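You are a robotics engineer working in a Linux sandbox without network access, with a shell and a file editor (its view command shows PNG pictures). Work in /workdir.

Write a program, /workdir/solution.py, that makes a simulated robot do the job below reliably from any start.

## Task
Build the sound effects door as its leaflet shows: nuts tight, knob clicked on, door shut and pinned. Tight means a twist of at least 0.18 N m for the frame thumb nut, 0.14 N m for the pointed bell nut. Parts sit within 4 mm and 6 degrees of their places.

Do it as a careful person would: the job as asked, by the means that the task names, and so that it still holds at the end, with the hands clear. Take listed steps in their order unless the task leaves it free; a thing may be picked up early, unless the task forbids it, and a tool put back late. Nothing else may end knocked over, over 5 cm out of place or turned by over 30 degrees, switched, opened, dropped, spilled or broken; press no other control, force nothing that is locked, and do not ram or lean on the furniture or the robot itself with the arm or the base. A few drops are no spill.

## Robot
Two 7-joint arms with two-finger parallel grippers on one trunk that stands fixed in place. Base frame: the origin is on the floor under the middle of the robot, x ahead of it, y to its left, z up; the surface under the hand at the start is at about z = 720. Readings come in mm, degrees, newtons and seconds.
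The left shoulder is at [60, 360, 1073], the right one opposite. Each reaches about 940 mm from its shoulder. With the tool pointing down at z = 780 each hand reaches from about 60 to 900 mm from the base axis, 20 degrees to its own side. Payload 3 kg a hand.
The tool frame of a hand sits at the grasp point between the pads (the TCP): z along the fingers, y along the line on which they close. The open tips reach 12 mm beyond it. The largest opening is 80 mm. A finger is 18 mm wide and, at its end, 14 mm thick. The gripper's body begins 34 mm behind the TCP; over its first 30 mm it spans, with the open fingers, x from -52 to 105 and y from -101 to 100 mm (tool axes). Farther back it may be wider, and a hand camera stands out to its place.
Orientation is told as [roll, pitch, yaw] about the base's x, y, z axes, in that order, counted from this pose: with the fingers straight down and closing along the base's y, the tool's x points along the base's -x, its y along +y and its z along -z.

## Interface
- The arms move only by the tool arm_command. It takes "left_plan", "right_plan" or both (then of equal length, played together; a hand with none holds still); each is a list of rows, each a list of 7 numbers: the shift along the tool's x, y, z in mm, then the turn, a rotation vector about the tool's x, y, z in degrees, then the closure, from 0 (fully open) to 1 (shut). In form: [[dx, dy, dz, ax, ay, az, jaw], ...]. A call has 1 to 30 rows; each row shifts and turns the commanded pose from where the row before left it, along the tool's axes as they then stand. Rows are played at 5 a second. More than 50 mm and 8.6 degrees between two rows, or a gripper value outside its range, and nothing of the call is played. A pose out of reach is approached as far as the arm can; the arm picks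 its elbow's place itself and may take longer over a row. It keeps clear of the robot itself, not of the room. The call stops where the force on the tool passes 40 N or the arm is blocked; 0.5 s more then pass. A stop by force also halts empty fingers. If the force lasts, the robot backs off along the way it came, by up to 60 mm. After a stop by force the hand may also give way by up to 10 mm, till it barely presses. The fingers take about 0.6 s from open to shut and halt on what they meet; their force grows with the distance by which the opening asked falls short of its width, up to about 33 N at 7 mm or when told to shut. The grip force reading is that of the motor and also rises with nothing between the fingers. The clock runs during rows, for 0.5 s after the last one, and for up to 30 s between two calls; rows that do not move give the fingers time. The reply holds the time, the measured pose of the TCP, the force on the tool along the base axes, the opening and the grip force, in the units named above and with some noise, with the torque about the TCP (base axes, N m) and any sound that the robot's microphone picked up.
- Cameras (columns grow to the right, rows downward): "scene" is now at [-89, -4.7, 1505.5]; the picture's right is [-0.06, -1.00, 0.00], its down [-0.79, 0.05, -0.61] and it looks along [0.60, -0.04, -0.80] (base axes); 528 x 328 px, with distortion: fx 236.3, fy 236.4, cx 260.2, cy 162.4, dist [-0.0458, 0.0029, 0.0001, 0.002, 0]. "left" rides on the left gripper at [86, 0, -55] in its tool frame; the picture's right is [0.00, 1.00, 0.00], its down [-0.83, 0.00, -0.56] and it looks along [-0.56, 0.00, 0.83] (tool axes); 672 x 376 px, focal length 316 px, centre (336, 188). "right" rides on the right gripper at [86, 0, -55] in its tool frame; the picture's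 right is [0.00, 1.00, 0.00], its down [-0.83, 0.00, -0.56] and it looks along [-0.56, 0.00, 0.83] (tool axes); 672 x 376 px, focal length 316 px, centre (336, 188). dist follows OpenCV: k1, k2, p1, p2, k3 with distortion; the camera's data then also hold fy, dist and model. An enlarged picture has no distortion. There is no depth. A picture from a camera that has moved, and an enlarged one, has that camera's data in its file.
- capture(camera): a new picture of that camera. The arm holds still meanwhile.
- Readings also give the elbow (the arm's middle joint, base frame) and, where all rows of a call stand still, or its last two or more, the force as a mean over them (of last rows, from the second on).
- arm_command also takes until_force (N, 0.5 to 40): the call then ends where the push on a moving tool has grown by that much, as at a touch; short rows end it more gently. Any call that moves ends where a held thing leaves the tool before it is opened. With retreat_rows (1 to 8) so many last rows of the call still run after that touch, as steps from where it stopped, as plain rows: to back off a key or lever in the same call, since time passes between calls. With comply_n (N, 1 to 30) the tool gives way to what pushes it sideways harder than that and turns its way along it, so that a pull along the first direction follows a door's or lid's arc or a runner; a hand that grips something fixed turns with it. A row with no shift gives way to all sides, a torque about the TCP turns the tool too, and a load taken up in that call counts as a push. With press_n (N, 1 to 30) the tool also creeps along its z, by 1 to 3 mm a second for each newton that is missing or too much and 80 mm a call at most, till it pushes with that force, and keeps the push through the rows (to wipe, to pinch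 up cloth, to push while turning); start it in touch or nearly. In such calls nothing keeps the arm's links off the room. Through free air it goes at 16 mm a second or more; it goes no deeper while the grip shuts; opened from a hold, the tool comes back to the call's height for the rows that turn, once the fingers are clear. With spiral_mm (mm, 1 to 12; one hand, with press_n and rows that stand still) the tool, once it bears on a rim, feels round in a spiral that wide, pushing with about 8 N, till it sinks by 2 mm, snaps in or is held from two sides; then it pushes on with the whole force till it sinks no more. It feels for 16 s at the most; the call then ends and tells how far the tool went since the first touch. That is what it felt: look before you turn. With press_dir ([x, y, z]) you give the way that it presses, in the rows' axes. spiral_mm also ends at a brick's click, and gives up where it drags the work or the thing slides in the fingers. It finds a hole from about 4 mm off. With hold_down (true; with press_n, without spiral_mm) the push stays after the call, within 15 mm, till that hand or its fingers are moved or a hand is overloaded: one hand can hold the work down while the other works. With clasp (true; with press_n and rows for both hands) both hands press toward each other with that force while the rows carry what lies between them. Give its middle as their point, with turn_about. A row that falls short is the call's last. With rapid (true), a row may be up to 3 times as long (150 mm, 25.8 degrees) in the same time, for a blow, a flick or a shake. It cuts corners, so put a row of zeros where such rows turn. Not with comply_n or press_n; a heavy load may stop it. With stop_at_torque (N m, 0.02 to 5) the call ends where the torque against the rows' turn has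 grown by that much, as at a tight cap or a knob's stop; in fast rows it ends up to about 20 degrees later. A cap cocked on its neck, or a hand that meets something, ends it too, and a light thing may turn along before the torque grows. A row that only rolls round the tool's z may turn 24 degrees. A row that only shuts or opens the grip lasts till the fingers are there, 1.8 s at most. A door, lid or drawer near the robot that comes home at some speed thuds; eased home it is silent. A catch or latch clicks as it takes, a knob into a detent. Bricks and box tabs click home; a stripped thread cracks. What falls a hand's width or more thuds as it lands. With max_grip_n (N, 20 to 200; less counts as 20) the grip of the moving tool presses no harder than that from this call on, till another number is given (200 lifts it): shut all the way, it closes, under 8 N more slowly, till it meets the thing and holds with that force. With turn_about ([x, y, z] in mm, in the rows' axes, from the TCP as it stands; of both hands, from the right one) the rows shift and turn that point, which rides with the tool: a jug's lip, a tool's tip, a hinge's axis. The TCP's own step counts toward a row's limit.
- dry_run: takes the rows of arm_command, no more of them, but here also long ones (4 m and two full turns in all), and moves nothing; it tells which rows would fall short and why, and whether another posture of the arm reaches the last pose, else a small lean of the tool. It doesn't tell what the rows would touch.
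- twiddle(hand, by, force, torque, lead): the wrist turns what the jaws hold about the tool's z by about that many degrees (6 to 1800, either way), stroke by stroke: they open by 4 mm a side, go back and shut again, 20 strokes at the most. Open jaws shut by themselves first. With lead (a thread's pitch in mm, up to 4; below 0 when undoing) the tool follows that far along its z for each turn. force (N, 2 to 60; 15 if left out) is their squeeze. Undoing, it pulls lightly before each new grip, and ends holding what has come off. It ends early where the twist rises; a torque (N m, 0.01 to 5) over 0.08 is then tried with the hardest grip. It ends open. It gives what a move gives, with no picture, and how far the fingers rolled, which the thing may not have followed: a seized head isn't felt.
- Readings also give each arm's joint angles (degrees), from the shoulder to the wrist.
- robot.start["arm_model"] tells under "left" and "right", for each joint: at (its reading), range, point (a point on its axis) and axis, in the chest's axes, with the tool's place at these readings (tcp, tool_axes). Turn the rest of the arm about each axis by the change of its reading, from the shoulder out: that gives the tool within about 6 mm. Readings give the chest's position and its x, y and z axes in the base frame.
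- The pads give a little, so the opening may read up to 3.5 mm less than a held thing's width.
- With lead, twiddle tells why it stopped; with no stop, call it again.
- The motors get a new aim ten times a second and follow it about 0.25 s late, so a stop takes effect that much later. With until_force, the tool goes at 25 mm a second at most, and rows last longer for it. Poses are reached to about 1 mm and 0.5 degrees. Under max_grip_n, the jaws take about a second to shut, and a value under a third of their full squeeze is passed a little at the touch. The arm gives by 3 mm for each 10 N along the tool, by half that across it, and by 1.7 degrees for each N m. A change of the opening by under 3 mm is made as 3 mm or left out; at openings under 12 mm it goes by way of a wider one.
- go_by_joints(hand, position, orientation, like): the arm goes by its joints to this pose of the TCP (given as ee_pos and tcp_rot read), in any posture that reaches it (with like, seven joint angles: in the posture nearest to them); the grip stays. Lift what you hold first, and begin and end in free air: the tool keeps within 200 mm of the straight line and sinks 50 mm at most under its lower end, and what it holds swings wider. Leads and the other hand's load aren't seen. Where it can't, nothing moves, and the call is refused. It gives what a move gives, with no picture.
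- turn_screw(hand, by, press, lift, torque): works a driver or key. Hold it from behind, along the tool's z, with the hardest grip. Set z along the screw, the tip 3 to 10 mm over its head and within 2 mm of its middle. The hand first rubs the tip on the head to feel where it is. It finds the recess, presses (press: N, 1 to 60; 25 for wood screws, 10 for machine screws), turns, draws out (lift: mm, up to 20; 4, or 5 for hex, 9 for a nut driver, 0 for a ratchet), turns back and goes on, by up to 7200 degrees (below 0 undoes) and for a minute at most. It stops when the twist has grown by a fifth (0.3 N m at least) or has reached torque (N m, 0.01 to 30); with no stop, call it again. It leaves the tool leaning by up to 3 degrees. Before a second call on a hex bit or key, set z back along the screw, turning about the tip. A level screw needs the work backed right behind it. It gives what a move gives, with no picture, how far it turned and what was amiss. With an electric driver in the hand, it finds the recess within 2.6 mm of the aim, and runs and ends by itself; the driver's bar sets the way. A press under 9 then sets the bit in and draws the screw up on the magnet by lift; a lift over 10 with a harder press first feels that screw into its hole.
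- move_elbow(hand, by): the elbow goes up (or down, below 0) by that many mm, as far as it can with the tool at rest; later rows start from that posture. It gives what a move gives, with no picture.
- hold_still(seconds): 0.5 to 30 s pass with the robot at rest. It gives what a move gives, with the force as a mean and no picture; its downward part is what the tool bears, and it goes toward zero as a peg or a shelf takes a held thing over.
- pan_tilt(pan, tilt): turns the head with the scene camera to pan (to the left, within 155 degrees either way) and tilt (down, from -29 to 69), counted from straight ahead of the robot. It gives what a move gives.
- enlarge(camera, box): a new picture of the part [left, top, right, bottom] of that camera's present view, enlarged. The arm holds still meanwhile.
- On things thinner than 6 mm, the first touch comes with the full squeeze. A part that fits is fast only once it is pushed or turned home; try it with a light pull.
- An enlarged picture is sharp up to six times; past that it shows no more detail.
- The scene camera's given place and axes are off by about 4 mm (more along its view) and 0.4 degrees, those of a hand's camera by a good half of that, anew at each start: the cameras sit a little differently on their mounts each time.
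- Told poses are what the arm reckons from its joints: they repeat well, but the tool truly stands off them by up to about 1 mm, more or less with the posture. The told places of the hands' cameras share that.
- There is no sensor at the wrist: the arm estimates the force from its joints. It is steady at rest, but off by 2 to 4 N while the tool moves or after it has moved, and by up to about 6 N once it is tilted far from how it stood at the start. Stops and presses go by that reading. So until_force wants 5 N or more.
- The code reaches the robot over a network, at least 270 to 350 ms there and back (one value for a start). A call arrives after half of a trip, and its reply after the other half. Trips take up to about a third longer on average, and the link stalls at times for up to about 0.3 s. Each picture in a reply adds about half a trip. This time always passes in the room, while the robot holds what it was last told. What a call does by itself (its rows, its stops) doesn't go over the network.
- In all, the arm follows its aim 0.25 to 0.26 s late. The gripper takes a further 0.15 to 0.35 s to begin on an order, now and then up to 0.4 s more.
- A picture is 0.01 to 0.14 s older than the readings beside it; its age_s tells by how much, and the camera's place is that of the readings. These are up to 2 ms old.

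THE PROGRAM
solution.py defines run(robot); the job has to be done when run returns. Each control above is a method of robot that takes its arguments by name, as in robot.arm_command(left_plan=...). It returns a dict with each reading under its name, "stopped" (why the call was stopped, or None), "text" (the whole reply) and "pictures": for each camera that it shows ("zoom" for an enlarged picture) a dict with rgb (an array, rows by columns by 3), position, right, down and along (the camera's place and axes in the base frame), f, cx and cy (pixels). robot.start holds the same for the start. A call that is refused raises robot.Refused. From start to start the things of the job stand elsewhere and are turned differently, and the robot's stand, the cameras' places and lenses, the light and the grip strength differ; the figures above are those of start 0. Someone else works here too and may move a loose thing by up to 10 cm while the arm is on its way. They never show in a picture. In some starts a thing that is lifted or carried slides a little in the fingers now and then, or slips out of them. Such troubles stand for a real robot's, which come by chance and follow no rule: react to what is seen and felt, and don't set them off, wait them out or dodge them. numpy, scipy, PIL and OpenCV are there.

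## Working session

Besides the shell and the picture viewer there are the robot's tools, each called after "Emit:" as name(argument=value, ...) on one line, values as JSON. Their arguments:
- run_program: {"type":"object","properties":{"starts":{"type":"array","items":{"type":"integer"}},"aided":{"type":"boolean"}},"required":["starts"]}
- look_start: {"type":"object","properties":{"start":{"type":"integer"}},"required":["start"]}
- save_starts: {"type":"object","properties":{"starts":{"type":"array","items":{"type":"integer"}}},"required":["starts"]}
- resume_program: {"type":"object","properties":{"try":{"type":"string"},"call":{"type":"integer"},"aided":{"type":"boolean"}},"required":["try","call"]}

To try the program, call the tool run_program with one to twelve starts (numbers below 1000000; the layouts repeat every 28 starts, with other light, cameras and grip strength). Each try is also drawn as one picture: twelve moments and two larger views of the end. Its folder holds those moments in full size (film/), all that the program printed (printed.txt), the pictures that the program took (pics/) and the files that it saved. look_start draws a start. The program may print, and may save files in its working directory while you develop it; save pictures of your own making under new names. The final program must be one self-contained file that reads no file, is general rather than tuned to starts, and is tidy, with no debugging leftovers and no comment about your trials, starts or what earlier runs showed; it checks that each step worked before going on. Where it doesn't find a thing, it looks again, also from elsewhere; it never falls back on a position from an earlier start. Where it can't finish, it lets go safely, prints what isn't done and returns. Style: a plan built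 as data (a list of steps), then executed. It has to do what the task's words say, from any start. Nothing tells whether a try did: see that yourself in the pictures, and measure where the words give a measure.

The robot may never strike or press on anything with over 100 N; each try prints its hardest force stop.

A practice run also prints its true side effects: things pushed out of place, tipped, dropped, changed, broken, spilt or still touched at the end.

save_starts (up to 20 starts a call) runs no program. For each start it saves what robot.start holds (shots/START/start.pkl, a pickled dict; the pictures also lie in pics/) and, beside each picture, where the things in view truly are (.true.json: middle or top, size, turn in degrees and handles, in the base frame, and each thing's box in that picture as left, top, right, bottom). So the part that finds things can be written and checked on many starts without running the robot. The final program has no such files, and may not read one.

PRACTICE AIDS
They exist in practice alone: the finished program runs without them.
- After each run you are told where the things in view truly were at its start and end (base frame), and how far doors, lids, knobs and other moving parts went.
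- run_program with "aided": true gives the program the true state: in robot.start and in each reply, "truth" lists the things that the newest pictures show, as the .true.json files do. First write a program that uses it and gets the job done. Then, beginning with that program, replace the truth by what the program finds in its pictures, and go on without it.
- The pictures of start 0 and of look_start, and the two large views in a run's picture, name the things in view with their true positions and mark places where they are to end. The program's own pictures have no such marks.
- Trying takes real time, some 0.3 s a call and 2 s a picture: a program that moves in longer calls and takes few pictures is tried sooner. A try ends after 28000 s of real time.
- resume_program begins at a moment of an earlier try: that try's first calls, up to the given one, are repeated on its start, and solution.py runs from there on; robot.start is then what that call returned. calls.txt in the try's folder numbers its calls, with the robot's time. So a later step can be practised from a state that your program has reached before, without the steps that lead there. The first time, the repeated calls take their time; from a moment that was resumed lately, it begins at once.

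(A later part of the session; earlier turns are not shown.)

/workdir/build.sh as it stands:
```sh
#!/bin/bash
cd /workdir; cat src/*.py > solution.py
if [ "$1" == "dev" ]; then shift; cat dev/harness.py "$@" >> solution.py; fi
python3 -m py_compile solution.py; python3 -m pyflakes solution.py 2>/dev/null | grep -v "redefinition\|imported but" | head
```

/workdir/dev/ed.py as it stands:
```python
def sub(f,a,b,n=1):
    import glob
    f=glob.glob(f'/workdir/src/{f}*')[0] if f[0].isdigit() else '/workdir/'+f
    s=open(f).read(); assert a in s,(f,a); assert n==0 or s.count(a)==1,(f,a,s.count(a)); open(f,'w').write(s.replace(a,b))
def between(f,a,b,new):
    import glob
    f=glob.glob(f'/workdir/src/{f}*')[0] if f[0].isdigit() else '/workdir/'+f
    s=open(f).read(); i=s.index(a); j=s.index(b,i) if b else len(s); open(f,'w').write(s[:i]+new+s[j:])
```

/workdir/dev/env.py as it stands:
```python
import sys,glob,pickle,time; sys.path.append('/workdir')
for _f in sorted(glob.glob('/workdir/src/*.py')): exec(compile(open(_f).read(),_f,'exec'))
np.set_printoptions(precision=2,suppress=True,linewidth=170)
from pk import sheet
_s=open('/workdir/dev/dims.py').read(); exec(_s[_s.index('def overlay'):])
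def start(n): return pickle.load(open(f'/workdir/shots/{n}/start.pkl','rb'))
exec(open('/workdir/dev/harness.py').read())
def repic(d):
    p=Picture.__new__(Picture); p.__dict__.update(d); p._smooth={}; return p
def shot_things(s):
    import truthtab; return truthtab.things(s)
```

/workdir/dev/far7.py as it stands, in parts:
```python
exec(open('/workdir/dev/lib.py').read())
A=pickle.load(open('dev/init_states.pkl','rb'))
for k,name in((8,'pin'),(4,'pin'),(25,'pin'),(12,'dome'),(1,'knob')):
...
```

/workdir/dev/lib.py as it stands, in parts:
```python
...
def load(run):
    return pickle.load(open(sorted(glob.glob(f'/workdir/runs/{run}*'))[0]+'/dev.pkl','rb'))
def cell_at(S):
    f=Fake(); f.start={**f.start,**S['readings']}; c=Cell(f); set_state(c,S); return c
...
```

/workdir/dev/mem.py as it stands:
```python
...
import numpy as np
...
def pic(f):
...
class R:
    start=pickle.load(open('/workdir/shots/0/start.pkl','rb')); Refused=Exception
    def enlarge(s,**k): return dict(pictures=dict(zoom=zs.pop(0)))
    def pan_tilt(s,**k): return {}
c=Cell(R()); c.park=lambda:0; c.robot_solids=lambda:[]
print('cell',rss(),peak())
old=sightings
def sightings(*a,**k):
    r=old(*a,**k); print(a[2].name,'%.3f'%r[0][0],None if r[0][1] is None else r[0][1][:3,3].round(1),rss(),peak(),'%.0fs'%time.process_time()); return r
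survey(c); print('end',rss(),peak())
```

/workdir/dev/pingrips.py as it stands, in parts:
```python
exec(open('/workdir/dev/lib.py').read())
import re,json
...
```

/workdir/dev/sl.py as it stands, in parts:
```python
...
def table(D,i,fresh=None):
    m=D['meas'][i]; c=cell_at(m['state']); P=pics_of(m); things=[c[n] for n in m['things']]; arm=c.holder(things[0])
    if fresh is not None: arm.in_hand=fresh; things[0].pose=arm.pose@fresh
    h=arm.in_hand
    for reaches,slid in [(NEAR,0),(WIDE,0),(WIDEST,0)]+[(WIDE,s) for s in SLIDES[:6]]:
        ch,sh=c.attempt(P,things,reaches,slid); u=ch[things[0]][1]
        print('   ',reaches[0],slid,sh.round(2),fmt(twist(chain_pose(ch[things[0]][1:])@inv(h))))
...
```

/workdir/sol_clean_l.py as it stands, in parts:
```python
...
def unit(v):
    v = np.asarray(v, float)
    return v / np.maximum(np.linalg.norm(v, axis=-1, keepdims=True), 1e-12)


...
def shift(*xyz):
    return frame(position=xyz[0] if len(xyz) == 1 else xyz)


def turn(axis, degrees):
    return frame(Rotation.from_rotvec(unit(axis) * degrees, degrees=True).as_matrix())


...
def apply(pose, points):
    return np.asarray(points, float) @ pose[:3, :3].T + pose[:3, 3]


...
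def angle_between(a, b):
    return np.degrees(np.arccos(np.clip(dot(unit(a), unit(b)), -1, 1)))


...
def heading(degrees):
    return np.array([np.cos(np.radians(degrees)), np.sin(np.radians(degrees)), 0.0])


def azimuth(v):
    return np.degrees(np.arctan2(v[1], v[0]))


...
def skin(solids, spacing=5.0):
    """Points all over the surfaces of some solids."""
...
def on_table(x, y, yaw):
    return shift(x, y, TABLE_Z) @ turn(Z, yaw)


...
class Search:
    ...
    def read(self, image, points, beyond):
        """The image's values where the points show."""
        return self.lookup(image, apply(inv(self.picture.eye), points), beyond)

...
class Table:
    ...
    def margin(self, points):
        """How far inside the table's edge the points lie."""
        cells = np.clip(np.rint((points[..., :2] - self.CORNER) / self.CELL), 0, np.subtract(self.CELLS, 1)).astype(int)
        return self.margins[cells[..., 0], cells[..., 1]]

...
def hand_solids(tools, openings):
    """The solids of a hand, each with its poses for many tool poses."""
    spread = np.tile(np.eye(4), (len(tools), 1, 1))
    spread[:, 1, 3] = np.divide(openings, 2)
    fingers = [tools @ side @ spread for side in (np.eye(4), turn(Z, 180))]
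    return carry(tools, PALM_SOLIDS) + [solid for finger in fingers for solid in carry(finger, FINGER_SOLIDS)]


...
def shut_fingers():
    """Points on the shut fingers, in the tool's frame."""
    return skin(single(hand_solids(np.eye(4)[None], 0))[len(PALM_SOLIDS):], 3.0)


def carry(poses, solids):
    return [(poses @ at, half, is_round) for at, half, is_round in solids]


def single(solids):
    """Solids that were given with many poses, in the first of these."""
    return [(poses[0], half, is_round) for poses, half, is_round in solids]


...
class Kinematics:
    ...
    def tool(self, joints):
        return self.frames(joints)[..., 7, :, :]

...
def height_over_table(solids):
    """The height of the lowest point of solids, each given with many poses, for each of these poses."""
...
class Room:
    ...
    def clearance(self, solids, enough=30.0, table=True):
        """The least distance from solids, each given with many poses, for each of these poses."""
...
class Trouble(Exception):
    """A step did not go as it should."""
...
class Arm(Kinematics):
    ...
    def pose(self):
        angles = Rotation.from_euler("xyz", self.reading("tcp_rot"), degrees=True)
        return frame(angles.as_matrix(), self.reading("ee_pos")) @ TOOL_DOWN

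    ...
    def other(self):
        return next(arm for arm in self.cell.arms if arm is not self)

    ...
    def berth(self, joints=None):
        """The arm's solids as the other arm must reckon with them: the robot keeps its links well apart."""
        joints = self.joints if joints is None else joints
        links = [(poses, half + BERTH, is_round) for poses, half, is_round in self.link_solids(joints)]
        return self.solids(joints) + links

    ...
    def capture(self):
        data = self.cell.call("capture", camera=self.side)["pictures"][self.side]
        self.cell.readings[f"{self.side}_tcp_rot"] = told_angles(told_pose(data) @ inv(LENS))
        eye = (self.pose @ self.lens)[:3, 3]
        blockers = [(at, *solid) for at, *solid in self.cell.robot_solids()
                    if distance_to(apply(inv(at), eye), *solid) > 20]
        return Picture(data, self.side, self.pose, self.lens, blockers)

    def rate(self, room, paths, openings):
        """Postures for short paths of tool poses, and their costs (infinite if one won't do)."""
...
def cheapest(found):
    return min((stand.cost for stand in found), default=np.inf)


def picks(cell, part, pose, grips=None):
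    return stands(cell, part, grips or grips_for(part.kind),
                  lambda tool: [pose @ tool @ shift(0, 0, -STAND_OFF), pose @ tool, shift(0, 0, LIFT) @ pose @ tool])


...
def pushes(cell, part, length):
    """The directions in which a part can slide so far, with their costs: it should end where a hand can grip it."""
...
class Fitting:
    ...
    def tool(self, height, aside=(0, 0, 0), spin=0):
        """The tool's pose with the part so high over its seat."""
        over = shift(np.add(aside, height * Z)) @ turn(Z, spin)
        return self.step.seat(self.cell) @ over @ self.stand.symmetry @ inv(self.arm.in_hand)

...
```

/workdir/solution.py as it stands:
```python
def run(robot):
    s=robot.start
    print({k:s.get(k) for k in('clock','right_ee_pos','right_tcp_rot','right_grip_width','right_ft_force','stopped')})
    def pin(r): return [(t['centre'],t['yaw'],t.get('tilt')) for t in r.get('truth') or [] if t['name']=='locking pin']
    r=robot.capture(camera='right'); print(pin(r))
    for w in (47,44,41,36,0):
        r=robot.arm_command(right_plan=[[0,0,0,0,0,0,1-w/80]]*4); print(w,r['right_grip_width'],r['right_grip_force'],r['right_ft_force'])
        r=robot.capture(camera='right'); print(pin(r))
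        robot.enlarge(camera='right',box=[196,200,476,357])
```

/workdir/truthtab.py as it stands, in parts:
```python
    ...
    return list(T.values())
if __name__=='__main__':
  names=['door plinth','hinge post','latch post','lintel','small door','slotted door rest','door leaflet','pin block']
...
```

Emit:
resume_program(try="068_start190", call=69, aided=true)

```text
start 190: the program ran to its end; ended at 182 s after 16 calls; force stops 0; side effects: none; picture: runs/069_start190/film.png
truly, at the start (base frame, mm): door plinth middle [633.0, 104.0, 740.0], turned -128.0 degrees; hinge post middle [750.0, 260.0, 741.0], turned -151.0 degrees; latch post middle [420.0, -27.0, 745.0], turned -133.0 degrees; small door middle [575.0, -186.0, 806.0], turned -134.0 degrees; lintel middle [506.0, -11.0, 746.0], turned -36.0 degrees; bell dome middle [899.0, 161.0, 729.0], turned -172.0 degrees; locking pin middle [753.0, -18.0, 727.0], turned 117.0 degrees; china door knob middle [438.0, 126.0, 733.0], turned -113.0 degrees; frame thumb nut middle [572.0, 214.0, 727.0], turned 130.0 degrees; frame thumb nut middle [386.0, -74.0, 727.0], turned -32.0 degrees; pointed bell nut middle [700.0, -82.0, 731.0], turned 59.0 degrees; slotted door rest middle [583.0, -192.0, 732.0], turned -134.0 degrees; pin block middle [788.0, 46.0, 735.0], turned -135.0 degrees; door leaflet middle [923.0, -67.0, 853.0], turned -133.0 degrees
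truly, at the end (base frame, mm): door plinth middle [633.0, 104.0, 740.0], turned -128.0 degrees; hinge post middle [750.0, 260.0, 741.0], turned -151.0 degrees; latch post middle [420.0, -27.0, 745.0], turned -133.0 degrees; small door middle [575.0, -186.0, 806.0], turned -134.0 degrees; lintel middle [506.0, -11.0, 746.0], turned -36.0 degrees; bell dome middle [899.0, 161.0, 729.0], turned -172.0 degrees; locking pin middle [659.0, 7.0, 727.0], turned -71.0 degrees; china door knob middle [438.0, 126.0, 733.0], turned -113.0 degrees; frame thumb nut middle [572.0, 214.0, 727.0], turned 130.0 degrees; frame thumb nut middle [386.0, -74.0, 727.0], turned -32.0 degrees; pointed bell nut middle [700.0, -82.0, 731.0], turned 59.0 degrees; pin block middle [788.0, 46.0, 735.0], turned -135.0 degrees; door leaflet middle [923.0, -67.0, 853.0], turned -133.0 degrees; slotted door rest middle [583.0, -192.0, 732.0], turned -134.0 degrees; yellow jumper plug middle [962.0, 254.0, 727.0], turned -135.0 degrees; yellow jumper lead middle [1056.0, 186.0, 723.0]
{'clock': 167.5, 'right_ee_pos': [754.6, -20.8, 735.3], 'right_tcp_rot': [-0.3, 10.1, 116.0], 'right_grip_width': 50.9, 'right_ft_force': [0.0, -0.2, -0.6], 'stopped': None}
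[([659.0, 7.0, 727.0], -71.0, 90)]
47 47.1 0.1 [0.1, 0.3, -0.1]
[([659.0, 7.0, 727.0], -71.0, 90)]
44 44.1 0.0 [0.4, 0.2, 0.0]
[([659.0, 7.0, 727.0], -71.0, 90)]
41 41.0 0.1 [0.2, 0.3, 0.1]
[([659.0, 7.0, 727.0], -71.0, 90)]
36 36.1 0.1 [0.3, 0.2, 0.1]
[([659.0, 7.0, 727.0], -71.0, 90)]
0 0.0 32.4 [0.1, 0.2, 0.0]
[([659.0, 7.0, 727.0], -71.0, 90)]
```

```bash
cd /workdir; cat dev/mem.py | head -12; grep -n "PLINTH_HEIGHT\|SOCKET_" src/30_parts.py | head; sed -n 130,197p src/50_kinematics.py; head -c 1500 runs/065_start175/solution.py; for r in 060 061 062 063 064 065; do echo == $r; tail -n 4 runs/${r}_*/printed.txt | cut -c1-200; done
```

```text
import sys,json,glob,resource,time,pickle
def peak(): return resource.getrusage(0).ru_maxrss//1000
import numpy as np
print('numpy',rss())
src=''.join(open(f).read() for f in sorted(glob.glob((sys.argv[2] if len(sys.argv)>2 else '/workdir/src')+'/*.py')))
exec(src); print('loaded',rss())
run=glob.glob(f'/workdir/runs/{sys.argv[1]}*')[0]
def pic(f):
    d=json.load(open(f)); d['rgb']=cv2.imread(f[:-4]+'png')[...,::-1].copy(); return d
zs=[pic(f) for f in sorted(glob.glob(run+'/pics/*zoom.json'))[:9]]
class R:
5:SOCKET_X, SOCKET_Y = 70.0, 16.1
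6:PLINTH_HEIGHT, POST_HEIGHT, TENON_LENGTH, STUD_TOP = 40.0, 165.2, 32.0, 195.2
22:    for x in (-SOCKET_X, SOCKET_X):
23:        shape.outline((x - 10, SOCKET_Y - 10, 0), (x + 10, SOCKET_Y + 10, 0))
60:    for x in (-SOCKET_X, SOCKET_X):
126:            | {"plinth": shift(0, 0, PLINTH_HEIGHT), "door": shift(0, 0, 8)})
    def solve(self, goals, joints, rounds=12, ease=0.0):
        """Postures near the given ones that reach the goals, and which of them do."""
        joints = np.array(joints, float)
        for done in range(rounds + 1):
            frames = self.frames(joints)
            tool, axes = frames[:, 7], frames[:, :7, :3, 2]
            spin = Rotation.from_matrix(goals[:, :3, :3] @ tool[:, :3, :3].transpose(0, 2, 1))
            miss = np.c_[(goals[:, :3, 3] - tool[:, :3, 3]) / 300, spin.as_rotvec()]
            if done == rounds:
                return joints, np.linalg.norm(miss, axis=1) < 0.003
            slopes = np.concatenate([np.cross(axes, tool[:, None, :3, 3] - frames[:, :7, :3, 3]) / 300, axes], axis=2)
            inverse = slopes @ np.linalg.inv(slopes.transpose(0, 2, 1) @ slopes + 5e-4 * np.eye(6))
            wish = np.radians(self.relief(joints)) * ease * (done < rounds - 6)
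            step = wish + (inverse @ (miss - dot(slopes.transpose(0, 2, 1), wish[:, None]))[..., None])[..., 0]
            step *= np.minimum(1, 0.4 / np.maximum(np.abs(step).max(axis=1, keepdims=True), 1e-9))
            joints = np.clip(joints + np.degrees(step), self.low + 2, self.high - 2)

    def relief(self, joints):
        """The change of each joint that would ease the posture."""
        pushed = np.maximum(self.low + 30 - joints, 0) - np.maximum(joints - self.high + 30, 0)
        return (EASY_POSTURE - joints) * np.array([0.2, 0.1, 0.6, 0, 0.25, 0, 0]) + pushed

    def strain(self, joints):
        """Near 0 for an easy posture; above 1 close to a joint's end or to full stretch."""
        room = np.minimum(joints - self.low, self.high - joints)
        room[..., 3] = np.minimum(room[..., 3], -joints[..., 3] - 27)
        cramped = (np.maximum(30 - room, 0) / 20) ** 3
        twisted = (joints - EASY_POSTURE) / np.array([200, 200, 100, 1e4, 220, 300, 500])
        return cramped.sum(axis=-1) + (twisted ** 2).sum(axis=-1)

    def postures(self, goals):
        """For each goal a few postures that reach it, with their strains (infinite for a miss)."""
        spins = (-150, -50, 50, 150)
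        seeds = np.tile(EASY_POSTURE, (len(goals), len(spins), 1))
        seeds[..., 0] = azimuth((goals[:, :3, 3] - 200 * goals[:, :3, 2] - self.shoulder).T)[:, None]
        seeds[..., 6] = np.clip(spins, self.low[6] + 10, self.high[6] - 10)
        joints, reached = self.solve(np.repeat(goals, len(spins), axis=0), seeds.reshape(-1, 7), 36, 0.5)
        strain = np.where(reached, self.strain(joints), np.inf)
        return joints.reshape(seeds.shape), strain.reshape(seeds.shape[:2])


def height_over_table(solids):
    """The height of the lowest point of solids, each given with many poses, for each of these poses."""
    heights = []
    for poses, half, is_round in solids:
        up = np.abs(poses[:, 2, :3])
        below = np.hypot(up[:, 0], up[:, 1]) * half[0] + up[:, 2] * half[2] if is_round else up @ half
        heights.append(poses[:, 2, 3] - below - TABLE_Z)
    return np.min(heights, axis=0)


class Room:
    """What an arm must keep clear of: the table and points on all things."""

    def __init__(self, points):
        self.points, self.tree = points, cKDTree(points)

    def clearance(self, solids, enough=30.0, table=True):
        """The least distance from solids, each given with many poses, for each of these poses."""
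        least = np.minimum(height_over_table(solids) if table else np.inf, np.full(len(solids[0][0]), float(enough)))
        for poses, half, is_round in solids:
            span = np.linalg.norm(half[1:] if is_round else half)
            nearest = self.tree.query(poses[:, :3, 3], distance_upper_bound=span + enough)[0]
            for i in np.flatnonzero((nearest - span < least) & (least > -5)):
                near = self.points[self.tree.query_ball_point(poses[i, :3, 3], span + max(least[i], 0) + 1e-3)]
                local = (near - poses[i, :3, 3]) @ poses[i, :3, :3]
                least[i] = distance_to(local, half, is_round).min(initial=least[i])
        return least
"""Builds the sound effects door as its leaflet shows.

Lengths are in mm and angles in degrees; poses are 4x4 matrices in the base frame.
Seen from the front of the finished door, a part's x points right, y back and z up.
"""
import contextlib
import functools
import itertools
from dataclasses import dataclass

import cv2
import numpy as np
from scipy.sparse.csgraph import dijkstra
from scipy.spatial import cKDTree
from scipy.spatial.transform import Rotation


# ---------------------------------------------------------------- geometry

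X, Y, Z = np.eye(3)
TABLE_Z = 720.0
TOOL_DOWN = np.diag([-1.0, 1.0, -1.0, 1.0])
CHANCE = np.random.default_rng(0)


def unit(v):
    v = np.asarray(v, float)
    return v / np.maximum(np.linalg.norm(v, axis=-1, keepdims=True), 1e-12)


def dot(a, b):
    return np.einsum("...i,...i->...", a, b)


def frame(rotation=np.eye(3), position=(0, 0, 0)):
    pose = np.zeros(np.shape(rotation)[:-2] + (4, 4))
    pose[..., :3, :3], pose[..., :3, 3], pose[..., 3, 3] = rotation, position, 1
    return pose


def shift(*xyz):
    return frame(position=xyz[0] if len(xyz) == 1 else xyz)


def turn(axis, degrees):
    return frame(Rotation.from_rotvec(unit(axis) * degrees, degrees=True).as_matrix())


def inv(pose):
    return frame(pose[:3, :3].T, -pose[:3, :3].T @ pose[:3, 3])


def apply(pose, points):
    return np.asarray(points, float) @ pose[:3, :3].T + pose[:3, 3]


def apply_each(poses, points):
    """The points as each of many poses places them.""== 060
  File "solution.py", line 7, in st
    print(tag,[(t['name'][:9],t['yaw'],t['centre'],t.get('tilt')) for t in r['truth'] if 'hinge post' in t['name'] or 'plinth' in t['name']],r[h+'_ft_force'],r[h+'_ee_pos'])
                                                                                                                                             ~^^^^^^^^^^^^^^^
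KeyError: 'left_ft_force'
== 061
begin [('door plin', 48.0, [669.0, 280.0, 740.0], 0), ('hinge pos', 48.0, [616.0, 234.0, 845.0], 0)] [3.4, 3.2, 10.3] [613.6, 235.9, 917.5]
open [('door plin', 48.0, [669.0, 280.0, 740.0], 0), ('hinge pos', 48.0, [616.0, 234.0, 842.0], 0)] [2.2, 1.5, -1.7] [613.3, 236.1, 917.2]
later [('door plin', 48.0, [669.0, 280.0, 740.0], 0), ('hinge pos', 48.0, [616.0, 234.0, 842.0], 0)] [2.2, 1.5, -1.7] [613.3, 236.1, 917.2]
== 062
begin [('door plin', 48.0, [669.0, 280.0, 740.0], 0), ('hinge pos', 48.0, [616.0, 233.0, 870.0], 1)] [0.0, 3.0, 2.6] [614.5, 234.6, 942.4]
open [('door plin', 48.0, [669.0, 280.0, 740.0], 0), ('hinge pos', 48.0, [616.0, 234.0, 842.0], 0)] [0.0, 2.3, 2.2] [613.6, 235.1, 942.1]
later [('door plin', 48.0, [669.0, 280.0, 740.0], 0), ('hinge pos', 48.0, [616.0, 234.0, 842.0], 0)] [0.0, 2.2, 2.1] [613.7, 235.1, 942.1]
== 063
480 [('door plin', -129.0, [610.0, 106.0, 740.0], 0), ('bell dome', 177.0, [626.0, 100.0, 957.0], 1), ('pointed b', -72.0, [621.0, 97.0, 980.0], 0)] [621.1, 98.0, 984.7] 106.7 4 None
== 064
w40 dome [622.0, 98.0, 957.0] -172.0 0 nut [621.0, 97.0, 980.0] plinth [610.0, 106.0, 740.0] 0 F [ 0.2 -1.8  1.3] w 40.3 0.0
w36 dome [622.0, 98.0, 957.0] -172.0 0 nut [622.0, 97.0, 980.0] plinth [610.0, 106.0, 740.0] 0 F [ 0.5 -2.3  3.5] w 36.3 0.5
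w0 dome [626.0, 100.0, 959.0] -172.0 1 nut [625.0, 99.0, 981.0] plinth [610.0, 106.0, 741.0] 0 F [-5.9 -6.9  9. ] w 19.1 25.6
open dome [623.0, 97.0, 957.0] -172.0 0 nut [622.0, 96.0, 980.0] plinth [610.0, 106.0, 740.0] 0 F [-0.7  0.   2.9] w 55.4 0.1
== 065
w40 dome [629.0, 100.0, 957.0] 177.0 1 nut [625.0, 97.0, 980.0] plinth [610.0, 106.0, 740.0] 0 F [-3.  -0.9  5.6] w 46.9 24.6
w36 dome [629.0, 100.0, 958.0] 177.0 1 nut [625.0, 97.0, 980.0] plinth [610.0, 106.0, 740.0] 0 F [-2.7 -0.6  5.9] w 46.9 24.5
w0 dome [629.0, 100.0, 958.0] 177.0 1 nut [625.0, 97.0, 980.0] plinth [610.0, 106.0, 740.0] 0 F [-2.7 -0.5  5.7] w 46.9 25.1
open dome [628.0, 99.0, 957.0] 177.0 1 nut [623.0, 96.0, 980.0] plinth [610.0, 106.0, 740.0] 0 F [-1.2 -0.4 -0.3] w 56.1 0.1
```

```bash
cd /workdir; cat > /tmp/e.py <<'E'
exec(open('/workdir/dev/ed.py').read())
between('75','def pushes(','def aim(','''def pushes(cell, part, squared):
    """The shifts in which a part can slide over the table, with their costs, the cheapest first."""
    room, found = cell.room(without=[part]), []
    for side, length in itertools.product(range(0, 360, 30), (45, 80, 115, 150)):
        move = length * heading(squared + side)
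        slides = np.array([shift(share * move + 3 * Z) @ part.pose for share in np.linspace(0, 1, length // 8)])
        clear, goal = room.clearance(carry(slides, part.shape.solids), 4, False), part.middle() + move
        if clear.min() > min(clear[0] - 2, 2) and cell.table.margin(goal) > 60:
            cost = np.hypot(goal[0] - 480, goal[1] / 2) / 60 - min(room.tree.query(goal)[0], 90) / 30
            found.append((cost + abs(length - 70) / 60 + CHANCE.uniform(0, 0.5), move))
    return sorted(found, key=lambda case: case[0])


class Broom:
    """The shut fingertips of one hand, as they may stand on the table to push a part."""

    def __init__(self, cell, arm, part, squared):
        self.arm, self.room = arm, cell.room(arm.other.berth(arm.other.parked), without=[part])
        points, middle = part.points(), part.middle()
        low, high = points[:, 2].min(), points[:, 2].max() + 4
        sides = [side for side in squared + np.arange(0, 360, 15) if heading(side) @ unit(middle - arm.shoulder) > 0.2]
        turns = [turn(Z, side) @ turn(Y, -tilt) @ TOOL_DOWN @ turn(Z, roll)
                 for side in sides for tilt in (0, 10, 20, 30, 40, 50) for roll in range(0, 360, 90)]
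        tools = np.array([shift(*middle[:2], low + 4 - apply(turned, shut_fingers())[:, 2].min()) @ turned
                          for turned in turns])
        self.tools = tools[TABLE_Z + height_over_table(carry(tools, PALM_SOLIDS)) > min(high, low + 12)]
        hand = skin(single(hand_solids(np.eye(4)[None], 0)), 4.0)
        placed = (apply(tool, hand) for tool in self.tools)
        self.bristles, self.points = [some[some[:, 2] < high] - middle for some in placed], points - middle

    def paths(self, move):
        """Paths on which they come down behind the part and push it, as near its middle as there is room; the costs."""
        push, across = unit(move), np.cross(Z, unit(move))
        reaches = np.array([np.max(some @ np.transpose([push, across, -across]), axis=0) for some in self.bristles])
        left, paths, costs = np.arange(len(self.tools)), [], []
        for aside in (0, 4, -4, 8, -8):
            beside = self.points @ across - aside
            ahead = (beside < reaches[left, 1:2] + 5) & (-beside < reaches[left, 2:3] + 5)
            back = reaches[left, 0] + 6 - np.where(ahead, self.points @ push, 0).min(axis=1)
            behind = self.tools[left]
            behind[:, :3, 3] += aside * across - back[:, None] * push
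            free = self.room.clearance(hand_solids(behind, 0), 3) > 2
            paths.append(np.stack([shift(step) @ behind[free]
                                   for step in (LIFT * Z, 0 * Z, move, move - 8 * push + LIFT * Z)], axis=1))
            costs.append(back[free] / 50 + abs(aside) / 8)
            left = left[~free]
        return np.concatenate(paths), np.concatenate(costs)


def best_sweep(cell, part):
    """The arm that can best push a part to where it may be gripped, and its postures; or None.

    Directions are counted from the plinth's sides, so that a part that lies against one can be led along it.
    """
    squared, best, least = azimuth(cell["plinth"].pose[:2, 0]), None, np.inf
    brooms = [Broom(cell, arm, part, squared) for arm in cell.arms]
    for cost, move in pushes(cell, part, squared):
        for broom in brooms if cost + 1 < least else ():
            paths, costs = broom.paths(move)
            if len(paths):
                postures, rated = broom.arm.rate(broom.room, paths, 0)
                rated += cost + costs
                if rated.min() < least:
                    rated += min(cheapest(picks(cell, part, shift(move) @ part.pose)), 8)
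                if rated.min() < least:
                    best, least = (broom.arm, postures[rated.argmin()]), rated.min()
    return best


''')
E
python3 /tmp/e.py; cat > dev/far8.py <<'E'
exec(open('/workdir/dev/lib.py').read())
A=pickle.load(open('dev/init_states.pkl','rb'))
def rep(c,p,tag):
    t=time.time(); P=picks(c,p,p.pose); r=best_sweep(c,p); msg='None'
    if r:
        T=r[0].tool(r[1]); m=(T[2]-T[1])[:3,3]; msg='%s len %.0f dir %.0f lean %.0f closing %.0f goal pick %.1f'%(r[0].side,np.linalg.norm(m),azimuth(m),angle_between(T[1][:3,2],-Z),azimuth(T[1][:3,1]),cheapest(picks(c,p,shift(m)@p.pose)))
    print(tag,p.middle()[:2].round(),'picks',len(P),'|',msg,'%.0fs'%(time.time()-t),'mem',resource.getrusage(0).ru_maxrss//1000,flush=True)
if __name__=='__main__':
  c=cell_at(A[22]); p=c['pin']; print(azimuth(c['plinth'].pose[:2,0]))
  for x,y,yaw in((659,7,109),(687,48,107)):
    p.pose=on_table(x,y,yaw)@turn(Z,90)@LAID_OUT['pin']; p.rest=LAID_OUT['pin']
    if p.pose[0,2]<0: p.pose=on_table(x,y,yaw+180)@turn(Z,90)@LAID_OUT['pin']
    print(azimuth(p.pose[:3,2]),c.room(without=[p]).clearance(carry(p.pose[None],p.shape.solids),9,False)); rep(c,p,'190')
  for k,name in((8,'pin'),(4,'pin'),(25,'pin'),(12,'dome'),(1,'knob')):
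    c=cell_at(A[k]); rep(c,c[name],f'{k} {name}')
E
OMP_NUM_THREADS=1 python3 dev/far8.py
```

```text
-127.74730943237196
18.999999999999986 [4.47]
190 [665.   9.] picks 0 | left len 45 dir -128 lean 0 closing 52 goal pick 0.8 9s mem 132
16.999999999999975 [1.53]
190 [693.  50.] picks 0 | left len 115 dir 52 lean 0 closing 52 goal pick 0.5 20s mem 133
8 pin [ 894. -480.] picks 2 | right len 45 dir 65 lean 30 closing -145 goal pick 1.0 7s mem 140
4 pin [908. 264.] picks 1 | left len 45 dir -105 lean 30 closing -90 goal pick 1.3 9s mem 148
25 pin [766.  54.] picks 4 | left len 80 dir -128 lean 20 closing 172 goal pick 0.9 6s mem 155
12 dome [842. -66.] picks 3 | right len 45 dir -77 lean 20 closing 133 goal pick 1.9 8s mem 163
1 knob [941. 390.] picks 5 | None 7s mem 167
```

```bash
cd /workdir; python3 - <<'E'
import pickle
S=pickle.load(open('/workdir/shots/22/start.pkl','rb'))
open('/workdir/dev/fromany.py','w').write('''
def _fill(robot):
    if 'arm_model' in robot.start: return
    s=robot.start; s['arm_model']=%r
    for k in('left','right'): s.update({a:b for a,b in robot.capture(camera=k).items() if a!='pictures'})
    s.update(robot.hold_still(seconds=0.5)); s.update(robot.capture(camera='scene')); s['head pan, tilt']=[PAN0,50]; s.setdefault('chest position',%r)
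PAN0=%r
HOOKS.append(_fill)
'''%(S['arm_model'],S['chest position'],S['head pan, tilt'][0]))
open('/workdir/dev/stopfit.py','w').write('''
def _persist_stop(robot):
    g=globals(); old=g['persist']
    def p(c,action,st):
        if action is fit_part or st.part in('dome','bell nut'): raise Trouble('end of test')
        return old(c,action,st)
    g['persist']=p
HOOKS.append(_persist_stop)
''')
E
./build.sh dev dev/fromany.py dev/stopfit.py; grep -c . solution.py
```

```text
2626
```

Emit:
resume_program(try="068_start190", call=135)

```text
start 190: the program crashed; ended at 331 s after 3 calls; force stops 0; side effects: none; picture: runs/070_start190/film.png
truly, at the start (base frame, mm): door plinth middle [633.0, 104.0, 740.0], turned -128.0 degrees; hinge post middle [750.0, 260.0, 741.0], turned -151.0 degrees; latch post middle [420.0, -27.0, 745.0], turned -133.0 degrees; small door middle [575.0, -186.0, 806.0], turned -134.0 degrees; lintel middle [506.0, -11.0, 746.0], turned -36.0 degrees; bell dome middle [899.0, 161.0, 729.0], turned -172.0 degrees; locking pin middle [753.0, -18.0, 727.0], turned 117.0 degrees; china door knob middle [438.0, 126.0, 733.0], turned -113.0 degrees; frame thumb nut middle [572.0, 214.0, 727.0], turned 130.0 degrees; frame thumb nut middle [386.0, -74.0, 727.0], turned -32.0 degrees; pointed bell nut middle [700.0, -82.0, 731.0], turned 59.0 degrees; slotted door rest middle [583.0, -192.0, 732.0], turned -134.0 degrees; pin block middle [788.0, 46.0, 735.0], turned -135.0 degrees; door leaflet middle [923.0, -67.0, 853.0], turned -133.0 degrees
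truly, at the end (base frame, mm): door plinth middle [633.0, 104.0, 740.0], turned -128.0 degrees; hinge post middle [750.0, 260.0, 741.0], turned -151.0 degrees; latch post middle [420.0, -27.0, 745.0], turned -133.0 degrees; small door middle [575.0, -186.0, 806.0], turned -134.0 degrees; lintel middle [506.0, -11.0, 746.0], turned -36.0 degrees; bell dome middle [899.0, 161.0, 729.0], turned -172.0 degrees; locking pin middle [687.0, 48.0, 727.0], turned 107.0 degrees; china door knob middle [438.0, 126.0, 733.0], turned -113.0 degrees; frame thumb nut middle [572.0, 214.0, 727.0], turned 130.0 degrees; frame thumb nut middle [386.0, -74.0, 727.0], turned -32.0 degrees; pointed bell nut middle [700.0, -82.0, 731.0], turned 59.0 degrees
Traceback (most recent call last):
  File "solution.py", line 3132, in run
    sc=dict(r.start['pictures']['scene']); sc['rgb']=np.zeros_like(sc['rgb'])
            ~~~~~~~~~~~~~~~~~~~^^^^^^^^^
KeyError: 'scene'
```

```bash
cd /workdir; sed -i "s/if 'arm_model' in robot.start: return/if 'scene' in robot.start.get('pictures',{}): return/" dev/fromany.py; ./build.sh dev dev/fromany.py dev/stopfit.py; cat runs/070_start190/log.txt | tail -n 8 | cut -c1-200
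```

```text
  File "solution.py", line 1595, in overview
    scene, tiles = self.robot.start["pictures"]["scene"], []
                   ~~~~~~~~~~~~~~~~~~~~~~~~~~~~^^^^^^^^^
KeyError: 'scene'

[3] Stopping: the kit is not found.
[3] Not done: stand the hinge post in its socket; stand the latch post in its socket; hang the door; click the knob on; shut the door; pin the door; lay the lintel on the posts; tighten a thumb nut on
== end call 3 t=330 cpu=0 mem=94
```

Emit:
resume_program(try="068_start190", call=135)

```text
start 190: the program ran to its end; ended at 711 s after 147 calls; force stops 0; side effects: none; picture: runs/071_start190/film.png
truly, at the start (base frame, mm): door plinth middle [633.0, 104.0, 740.0], turned -128.0 degrees; hinge post middle [750.0, 260.0, 741.0], turned -151.0 degrees; latch post middle [420.0, -27.0, 745.0], turned -133.0 degrees; small door middle [575.0, -186.0, 806.0], turned -134.0 degrees; lintel middle [506.0, -11.0, 746.0], turned -36.0 degrees; bell dome middle [899.0, 161.0, 729.0], turned -172.0 degrees; locking pin middle [753.0, -18.0, 727.0], turned 117.0 degrees; china door knob middle [438.0, 126.0, 733.0], turned -113.0 degrees; frame thumb nut middle [572.0, 214.0, 727.0], turned 130.0 degrees; frame thumb nut middle [386.0, -74.0, 727.0], turned -32.0 degrees; pointed bell nut middle [700.0, -82.0, 731.0], turned 59.0 degrees; slotted door rest middle [583.0, -192.0, 732.0], turned -134.0 degrees; pin block middle [788.0, 46.0, 735.0], turned -135.0 degrees; door leaflet middle [923.0, -67.0, 853.0], turned -133.0 degrees
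truly, at the end (base frame, mm): door plinth middle [631.0, 106.0, 740.0], turned -127.0 degrees; hinge post middle [750.0, 260.0, 741.0], turned -151.0 degrees; latch post middle [420.0, -27.0, 745.0], turned -133.0 degrees; small door middle [575.0, -186.0, 806.0], turned -134.0 degrees; lintel middle [506.0, -11.0, 746.0], turned -36.0 degrees; bell dome middle [899.0, 161.0, 729.0], turned -172.0 degrees; locking pin middle [542.0, -126.0, 727.0], turned -59.0 degrees; china door knob middle [438.0, 126.0, 733.0], turned -113.0 degrees; frame thumb nut middle [572.0, 214.0, 727.0], turned 130.0 degrees; frame thumb nut middle [386.0, -74.0, 727.0], turned -32.0 degrees; pointed bell nut middle [700.0, -82.0, 731.0], turned 59.0 degrees
[76] Trouble with the step 'pin the door': the pin had to be pushed clear.
[141] Stopping: end of test.
[143] Not done: stand the hinge post in its socket; stand the latch post in its socket; hang the door; click the knob on; shut the door; pin the door;
```

```bash
cd /workdir; cut -c1-220 runs/071_start190/log.txt | tail -n 26
```

```text
  [58] f21 left knob 1.00/0.00 [437.3 126.1 737.7] 
  [69] m0 s1 plinth 0.99 
lenses [1.2 -0.7 2.7 -0.1 0.0 -0.2] [0.4 1.5 -3.9 0.3 -0.1 0.1] [2.9 -0.3 2.6 0.1 0.2 0.3] clutter 2333
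[76] Trouble with the step 'pin the door': the pin had to be pushed clear.
== recover 76 call 76 t=543 cpu=62 mem=241
  [86] m1 s1 plinth 0.97 [-0.4 -1.9 -0.0 -0.0 0.0 0.5] 
  [96] f43 scene pin 0.37/0.34 [574.0 110.5 764.7] 
  [99] f44 left pin 0.40/0.32 [576.7 91.9 768.8] 
  [104] f45 right pin 0.46/0.27 [586.6 86.8 770.5] 
  [105] x0 EXAMINE pin 0.39 rest [577.3 91.4 767.6] up [ 1. -0. -0.] | rival 0.00 free [594.7 137.0 758.0] up [ 0.9   0.19 -0.39] | true  4s
  [107] f46 right pin 0.47/0.43 [780.5 -83.9 770.4] 
  [113] f47 left pin 0.38/0.36 [754.9 -102.7 765.0] 
  [114] x1 EXAMINE pin 0.39 free [778.4 -95.7 748.8] up [ 0.99  0.12 -0.01] | rival 0.38 free [779.7 -93.8 750.2] up [ 0.83  0.12 -0.54] | true  5s
  [116] f48 left pin 1.00/0.91 [734.5 127.3 723.1] 
  [118] f49 left pin 0.93/0.74 [734.7 126.8 727.8] 
  [121] f50 left pin 0.81/0.73 [735.0 126.8 726.7] 
  [122] x2 EXAMINE pin 0.93 rest [735.0 127.1 726.9] up [ 1. -0. -0.] | rival 0.53 rest [738.7 133.8 734.2] up [-0. -0. -1.] | true  3s
  fetch pin l90 1.9
  [126] m2 l2 pin 1.00 
  [132] m3 l2 pin* 0.99 
  [135] m4 l2 pin* 0.96 
  [137] arm_command left F=[-1.9, 0.2, -1.0] z=736.6 w=41.0 stopped=stopped in row 7 (left hand): the force on the tool changed by as much as was asked; the commanded pose now li
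  [141] m5 l2 pin 0.89 [0.7 1.2 0.9 1.4 -0.8 0.0] 
[141] Stopping: end of test.
[143] Not done: stand the hinge post in its socket; stand the latch post in its socket; hang the door; click the knob on; shut the door; pin the door; lay the lintel on the posts; tighten a thumb nut on the hinge post; t
== end call 143 t=711 cpu=115 mem=247
```

```bash
cd /workdir; for r in 041 042 043 044 045 046 047 048 049 050 051 052 053 054 055 056 057; do d=$(ls -d runs/${r}_*); echo "== $d $(head -n 1 $d/calls.txt | cut -c1-80)"; tail -n 3 $d/printed.txt | cut -c1-210; done; tail -n 32 runs/040_start175/calls.txt | grep -v enlarge | tr '\n' ';'
```

```text
== runs/041_start175 1 3.8 s arm_command
{'stopped': None, 'right_ee_pos': [621.6, 97.6, 982.1], 'right_tcp_rot': [0.2, 0.3, 50.1], 'right_ft_force': [-0.1, 0.4, 2.1], 'right_ft_torque': [-0.02, 0.16, 0.15], 'right_grip_width': 33.0, 'fingers rolled':
begin [('lintel', 51.0, [622.0, 97.0, 952.0]), ('bell dome', 177.0, [626.0, 100.0, 957.0]), ('pointed b', 45.0, [622.0, 97.0, 978.0])]
== runs/042_start175 1 3.8 s arm_command
{'stopped': 'the twist at the wrist rose to the torque asked for', 'right_ee_pos': [621.8, 97.3, 983.0], 'right_tcp_rot': [-0.2, -0.3, -68.9], 'right_ft_force': [1.9, 1.2, -0.2], 'right_ft_torque': [-0.07, 0.2,
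begin [('lintel', 51.0, [622.0, 97.0, 951.0]), ('bell dome', 177.0, [627.0, 100.0, 957.0]), ('pointed b', -68.0, [622.0, 97.0, 978.0])]
== runs/043_start175 1 3.8 s arm_command
   [('lintel', 51.0, [622.0, 97.0, 952.0]), ('bell dome', 177.0, [627.0, 99.0, 957.0]), ('pointed b', 138.0, [622.0, 97.0, 978.0])]
None 90.0 [622.0, 96.8, 983.7] [0.5, 0.6, 0.5]
   [('lintel', 51.0, [622.0, 96.0, 952.0]), ('bell dome', 177.0, [627.0, 99.0, 957.0]), ('pointed b', 47.0, [622.0, 96.0, 978.0])]
== runs/044_start175 1 3.8 s arm_command
   [('lintel', 51.0, [622.0, 97.0, 952.0]), ('bell dome', -172.0, [623.0, 97.0, 957.0]), ('pointed b', 48.0, [622.0, 97.0, 981.0])]
None 540.0 [621.6, 97.2, 984.6] [-0.2, -0.3, 0.9]
   [('lintel', 51.0, [622.0, 97.0, 952.0]), ('bell dome', -172.0, [623.0, 97.0, 957.0]), ('pointed b', -130.0, [622.0, 97.0, 979.0])]
== runs/045_start175 1 3.8 s arm_command
{'stopped': None, 'right_ee_pos': [622.0, 96.8, 986.2], 'right_tcp_rot': [-0.3, 0.5, 50.8], 'right_ft_force': [0.1, -1.2, 2.2], 'right_ft_torque': [0.15, 0.04, -0.04], 'right_grip_width': 34.0, 'fingers rolled'
[('lintel', 51.0, [622.0, 97.0, 952.0]), ('bell dome', -172.0, [623.0, 97.0, 957.0]), ('pointed b', 47.0, [622.0, 97.0, 981.0])]
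== runs/046_start175 1 3.8 s arm_command
{'stopped': None, 'right_ee_pos': [621.4, 97.7, 984.4], 'right_tcp_rot': [0.1, 0.4, 50.6], 'right_ft_force': [-0.6, 0.3, 0.3], 'right_ft_torque': [-0.03, 0.13, -0.08], 'right_grip_width': 33.0, 'fingers rolled'
[('lintel', 51.0, [622.0, 97.0, 952.0]), ('bell dome', 177.0, [626.0, 100.0, 957.0]), ('pointed b', -133.0, [622.0, 97.0, 979.0])]
== runs/047_start175 1 3.8 s arm_command
{'stopped': None, 'right_ee_pos': [622.0, 98.1, 986.2], 'right_tcp_rot': [-0.3, 0.5, 50.8], 'right_ft_force': [1.5, -1.3, 1.8], 'right_ft_torque': [0.08, 0.19, -0.01], 'right_grip_width': 34.0}
None 540.0 [621.4, 98.1, 984.5] [-0.6, 0.3, 0.3]
   [('lintel', 51.0, [622.0, 97.0, 952.0], 0), ('bell dome', 177.0, [626.0, 100.0, 957.0], 1), ('pointed b', -133.0, [622.0, 97.0, 979.0], 0)]
== runs/048_start175 1 3.8 s arm_command
   [('bell dome', -172.0, [623.0, 97.0, 957.0], 0), ('pointed b', 2.0, [622.0, 97.0, 980.0], 0)]
None 2 [622.1, 96.9, 984.6] [-0.2, 0.3, -5.7] [0.6, -0.8, -0.4] 46.4
   [('bell dome', -172.0, [623.0, 97.0, 957.0], 0), ('pointed b', -132.0, [622.0, 97.0, 979.0], 0)]
== runs/049_start175 1 3.8 s arm_command
None 5 [621.4, 98.1, 984.5] [0.1, 0.4, 50.6] [-0.6, 0.3, 0.3] [29.0, 37.4, 13.9, 77.9, -9.2, 66.2, -6.7]
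   [('bell dome', 177.0, [626.0, 100.0, 957.0], 1), ('pointed b', -133.0, [622.0, 97.0, 979.0], 0)]
[29.6, 37.3, 13.2, 77.7, -9.1, 66.4, -6.9]
== runs/050_start174 1 3.2 s arm_command
{'stopped': None, 'left_ee_pos': [657.7, 74.4, 985.9], 'left_tcp_rot': [-0.1, -0.3, 145.5], 'left_ft_force': [0.8, -2.2, 1.1], 'right_ee_pos': [329.6, -519.7, 1099.6], 'right_tcp_rot': [-0.1, -0.1, 0.0], 'right
[('lintel', 56.0, [657.0, 75.0, 952.0]), ('bell dome', -78.0, [655.0, 70.0, 957.0]), ('pointed b', 80.0, [657.0, 75.0, 981.0])]
== runs/051_start174 1 3.2 s arm_command
{'stopped': None, 'left_ee_pos': [656.8, 74.9, 984.1], 'left_tcp_rot': [0.3, 0.0, 145.5], 'left_ft_force': [-0.6, -0.3, 0.4], 'right_ee_pos': [329.6, -519.7, 1099.6], 'right_tcp_rot': [-0.1, -0.1, 0.0], 'right_
[('lintel', 56.0, [657.0, 75.0, 952.0]), ('bell dome', -78.0, [656.0, 70.0, 957.0]), ('pointed b', -100.0, [657.0, 75.0, 979.0])]
== runs/052_start174 1 3.2 s arm_command
{'stopped': None, 'left_ee_pos': [657.0, 74.8, 982.7], 'left_tcp_rot': [0.5, 0.1, 144.9], 'left_ft_force': [1.0, -1.6, 0.5], 'right_ee_pos': [329.6, -519.7, 1099.6], 'right_tcp_rot': [-0.1, -0.1, 0.0], 'right_f
[('lintel', 56.0, [657.0, 75.0, 951.0]), ('bell dome', -78.0, [656.0, 70.0, 957.0]), ('pointed b', 78.0, [657.0, 75.0, 978.0])]
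== runs/053_start175 1 3.8 s arm_command
    None [624.5, 97.8, 964.2] [0.0, -0.3, 108.2] [-1.0, -1.3, 0.1] 67.7 0.0
 open [('door plin', -129.0, [610.0, 105.0, 740.0], 0), ('bell dome', 177.0, [624.0, 99.0, 957.0], 2), ('pointed b', -72.0, [620.0, 97.0, 978.0], 1)]
    None [621.9, 96.7, 983.6] [0.0, -0.3, 108.7] [0.3, -0.6, 0.7] 67.7 0.0
== runs/054_start175 1 3.8 s arm_command
tight [('door plin', -130.0, [610.0, 105.0, 740.0], 0), ('bell dome', 177.0, [626.0, 98.0, 957.0], 2), ('pointed b', -36.0, [622.0, 96.0, 978.0], 0)]
the twist at the wrist rose to the torque asked for 1.0
tight [('door plin', -130.0, [610.0, 105.0, 740.0], 0), ('bell dome', 177.0, [627.0, 98.0, 957.0], 2), ('pointed b', -36.0, [622.0, 95.0, 978.0], 0)]
== runs/055_start175 1 3.8 s arm_command
1,0/-172s1 1,0/-172s1 1,0/-172s1 0,1/-172s1 1,1/-172s1 1,0/-172s1 1,0/-172s1 1,0/-172s1 0,0/-172s1 0,-1/-172s1 0,-1/-172s1 1,0/-172s1 0,0/-172s1 0,0/-172s1 0,0/-172s1 0,0/-172s1 0,0/-172s1 0,0/-172s1 0,0/-172s1
== runs/056_start175 1 3.8 s arm_command
1623.9 None 4 [621.4, 97.8, 985.1] [0.1, 0.7, 50.7] [1.3, -0.7, 0.6] [29.1, 37.5, 13.7, 77.6, -9.1, 66.6, -6.9]
   [('bell dome', -172.0, [622.0, 98.0, 957.0], 0), ('pointed b', 47.0, [622.0, 97.0, 980.0], 0)]
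[29.6, 37.3, 13.2, 77.7, -9.1, 66.4, -6.9]
== runs/057_start175 1 3.8 s arm_command
1625.1 None 4 [621.4, 97.8, 984.7] [-0.3, 0.2, -59.6] [1.7, -1.4, -1.0] [42.0, 36.5, -3.9, 78.4, 2.8, 65.5, 97.3]
   [('bell dome', -172.0, [622.0, 98.0, 957.0], 0), ('pointed b', -63.0, [622.0, 97.0, 980.0], 0)]
[29.6, 37.3, 13.2, 77.7, -9.1, 66.4, -6.9]
494 1491.0 s capture;496 1495.7 s arm_command;497 1497.9 s arm_command;498 1498.2 s capture;500 1499.2 s capture;502 1504.0 s arm_command;503 1506.5 s arm_command;504 1508.1 s arm_command;505 1513.4 s arm_command;506 1514.4 s arm_command;507 1553.6 s twiddle;508 1554.6 s arm_command;509 1594.2 s twiddle;510 1595.2 s arm_command;511 1634.6 s twiddle;512 1635.6 s arm_command;513 1677.4 s twiddle;514 1678.8 s arm_command;515 1694.6 s twiddle;516 1695.6 s arm_command;517 1717.2 s twiddle;518 1718.4 s arm_command;519 1722.2 s arm_command;520 1722.5 s capture;522 1723.5 s capture;523 1734.8 s arm_command;524 1735.9 s arm_command;
```

```bash
cd /workdir; sed -n 1,92p src/30_parts.py; cat dev/resume.py
```

```text
# ---------------------------------------------------------------- the kit

SOCKET_X, SOCKET_Y = 70.0, 16.1
PLINTH_HEIGHT, POST_HEIGHT, TENON_LENGTH, STUD_TOP = 40.0, 165.2, 32.0, 195.2
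PINTLE = np.array([6.0, -22.5, 23.8])
KNUCKLE = np.array([-63.3, -14.55, 20.15])
HINGE_SPACING = 94.35
LATCH_EYE = np.array([-4.0, -27.9, 96.15])
HASP_EYE = np.array([66.35, -19.95, 101.5])
SPINDLE = shift(30.8, -7.85, 58.15) @ turn(X, 90)
DOOR_BACK = 13.85
DOOR_HEIGHT, LINTEL_HEIGHT, PILLAR_TOP, BELL_STUD_TOP = 157.0, 17.8, 39.3, 53.0
PIN_SHANK, PIN_LENGTH = 26.1, 42.0
DOME_SEAT, DOME_HEIGHT = 23.0, 18.4
LEAFLET_PAGE = shift(0, -94.2, 0) @ turn(X, -28.8)


def plinth_shape():
    shape = Shape().box((-115, -62.5, -38), (115, 62.5, 0), 1.4).outline((-45.1, -52.05, 0.5), (45.1, -21.9, 0.5))
    for x in (-SOCKET_X, SOCKET_X):
        shape.outline((x - 10, SOCKET_Y - 10, 0), (x + 10, SOCKET_Y + 10, 0))
    return shape


def post_shape():
    shape = Shape().box((-14, -14, 0), (14, 14, POST_HEIGHT), 1.0)
    shape.box((-9.9, -9.9, -TENON_LENGTH), (9.9, 9.9, 1), 1.0)
    return shape.lathe([(2.9, POST_HEIGHT), (2.9, STUD_TOP - 1.5), (1.7, STUD_TOP)])


def hinge_post_shape():
    shape = post_shape()
    for low, tip in ((0, 20.2), (HINGE_SPACING, 15.2)):
        at = shift(PINTLE + low * Z)
        shape.box((-13, 7.15, -17), (6.9, 8.5, -0.9), at=at).box((-5.8, -4.9, -6.75), (5.8, 8.5, 0), 0.5, at)
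        shape.lathe([(2.5, 0), (2.5, tip - 2), (1.3, tip)], at)
    return shape


def latch_post_shape():
    shape = post_shape().box((-23.1, -0.8, 3.8), (-13, 7, 161.4), 0.7).box((-13, -15, 74.3), (6.8, -14, 96.1))
    at = shift(LATCH_EYE)
    return shape.lathe([(7.75, -8.1), (7.75, 0)], at).ring(4.7, 0, at=at)


def door_shape():
    shape = Shape().box((-52.6, -6, 0), (52.6, 6, DOOR_HEIGHT), 0.7)
    for low in (0, HINGE_SPACING):
        at = shift(KNUCKLE + low * Z)
        shape.lathe([(6.2, 0), (6.2, 11)], at).ring(3.4, 11, at=at).box((13.3, 6.55, 0.8), (44.1, 9, 11.6), at=at)
    at = shift(HASP_EYE)
    shape.lathe([(7.8, -7), (7.8, 0)], at).ring(4.6, 0, at=at).box((26.7, -8, 92), (52, -5, 103.5))
    return shape.lathe([(11, -2.8), (11, 0)], SPINDLE).lathe([(2.75, 0), (2.75, 8.3), (1.75, 9.3)], SPINDLE)


def lintel_shape():
    shape = Shape().box((-98, -14, 0), (98, 14, LINTEL_HEIGHT))
    for x in (-SOCKET_X, SOCKET_X):
        shape.ring(3.8, LINTEL_HEIGHT, at=shift(x, 0, 0))
    shape.lathe([(6.8, LINTEL_HEIGHT), (6.8, PILLAR_TOP - 1), (5.8, PILLAR_TOP)])
    return shape.lathe([(3, PILLAR_TOP), (3, BELL_STUD_TOP - 1.5), (2, BELL_STUD_TOP)]).ring(2, BELL_STUD_TOP)


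def dome_shape():
    shape = Shape().lathe([(25, 0), (25, 9.2), (21.1, 14.8), (11.9, 18.4)]).ring(25, 9.2, (1, 0), (0.8, 0.6))
    return shape.ring(11.9, 18.4).ring(3.1, 18.4, crease=2.0)


def rest_shape():
    shape = Shape().box((-40, -30, 0), (40, 30, 7.2), 0.7)
    return shape.box((-40, -16.6, 7), (40, -6.85, 23.6), 0.7).box((-40, 6.85, 7), (40, 16.6, 23.6), 0.7)


def leaflet_shape():
    shape = Shape().box((-210, 0, 0), (210, 2, 300), at=LEAFLET_PAGE).box((65, -0.1, 12), (190, 0, 81), at=LEAFLET_PAGE)
    return shape.box((-200, 0, 0), (200, 2, 262), at=shift(0, 94, 0) @ turn(X, 10), edges=False)


SHAPES = {
    "plinth": plinth_shape(),
    "hinge post": hinge_post_shape(),
    "latch post": latch_post_shape(),
    "door": door_shape(),
    "lintel": lintel_shape(),
    "thumb nut": Shape().lathe([(7.7, 0), (7.7, 4.2)]).lathe([(12.9, 4.2), (12.9, 15)]).ring(3.05, 15),
    "bell nut": Shape().lathe([(10.75, 0), (10.75, 14.2), (6.7, 20.4), (0.9, 23.5)]),
    "dome": dome_shape(),
    "knob": Shape().lathe([(7.9, 0), (7.9, 12)]).lathe([(10, 12), (13.45, 13.7), (13.45, 22.5), (12.9, 23.8),
                                                        (8.2, 26.5)]),
    "pin": Shape().lathe([(1.4, 0), (2.95, 4), (2.95, PIN_SHANK)]).lathe([(6.87, PIN_SHANK), (6.87, 40.7),
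import sys,pickle,zlib,base64,glob
d=glob.glob(f'/workdir/runs/{sys.argv[1]}*')[0]; D=pickle.load(open(d+'/dev.pkl','rb')); S=D['states'][sys.argv[2]]; S['scene']=D['scene']
if sys.argv[2].startswith('recover'): print('NOTE: resumes at the action; recover is forced'); S['recover']=True
open('/workdir/solution.py','a').write(f'\nRESUME={base64.b64encode(zlib.compress(pickle.dumps(S)))!r}\n'); print(d.split('/')[-1],'call',S['n'])
```

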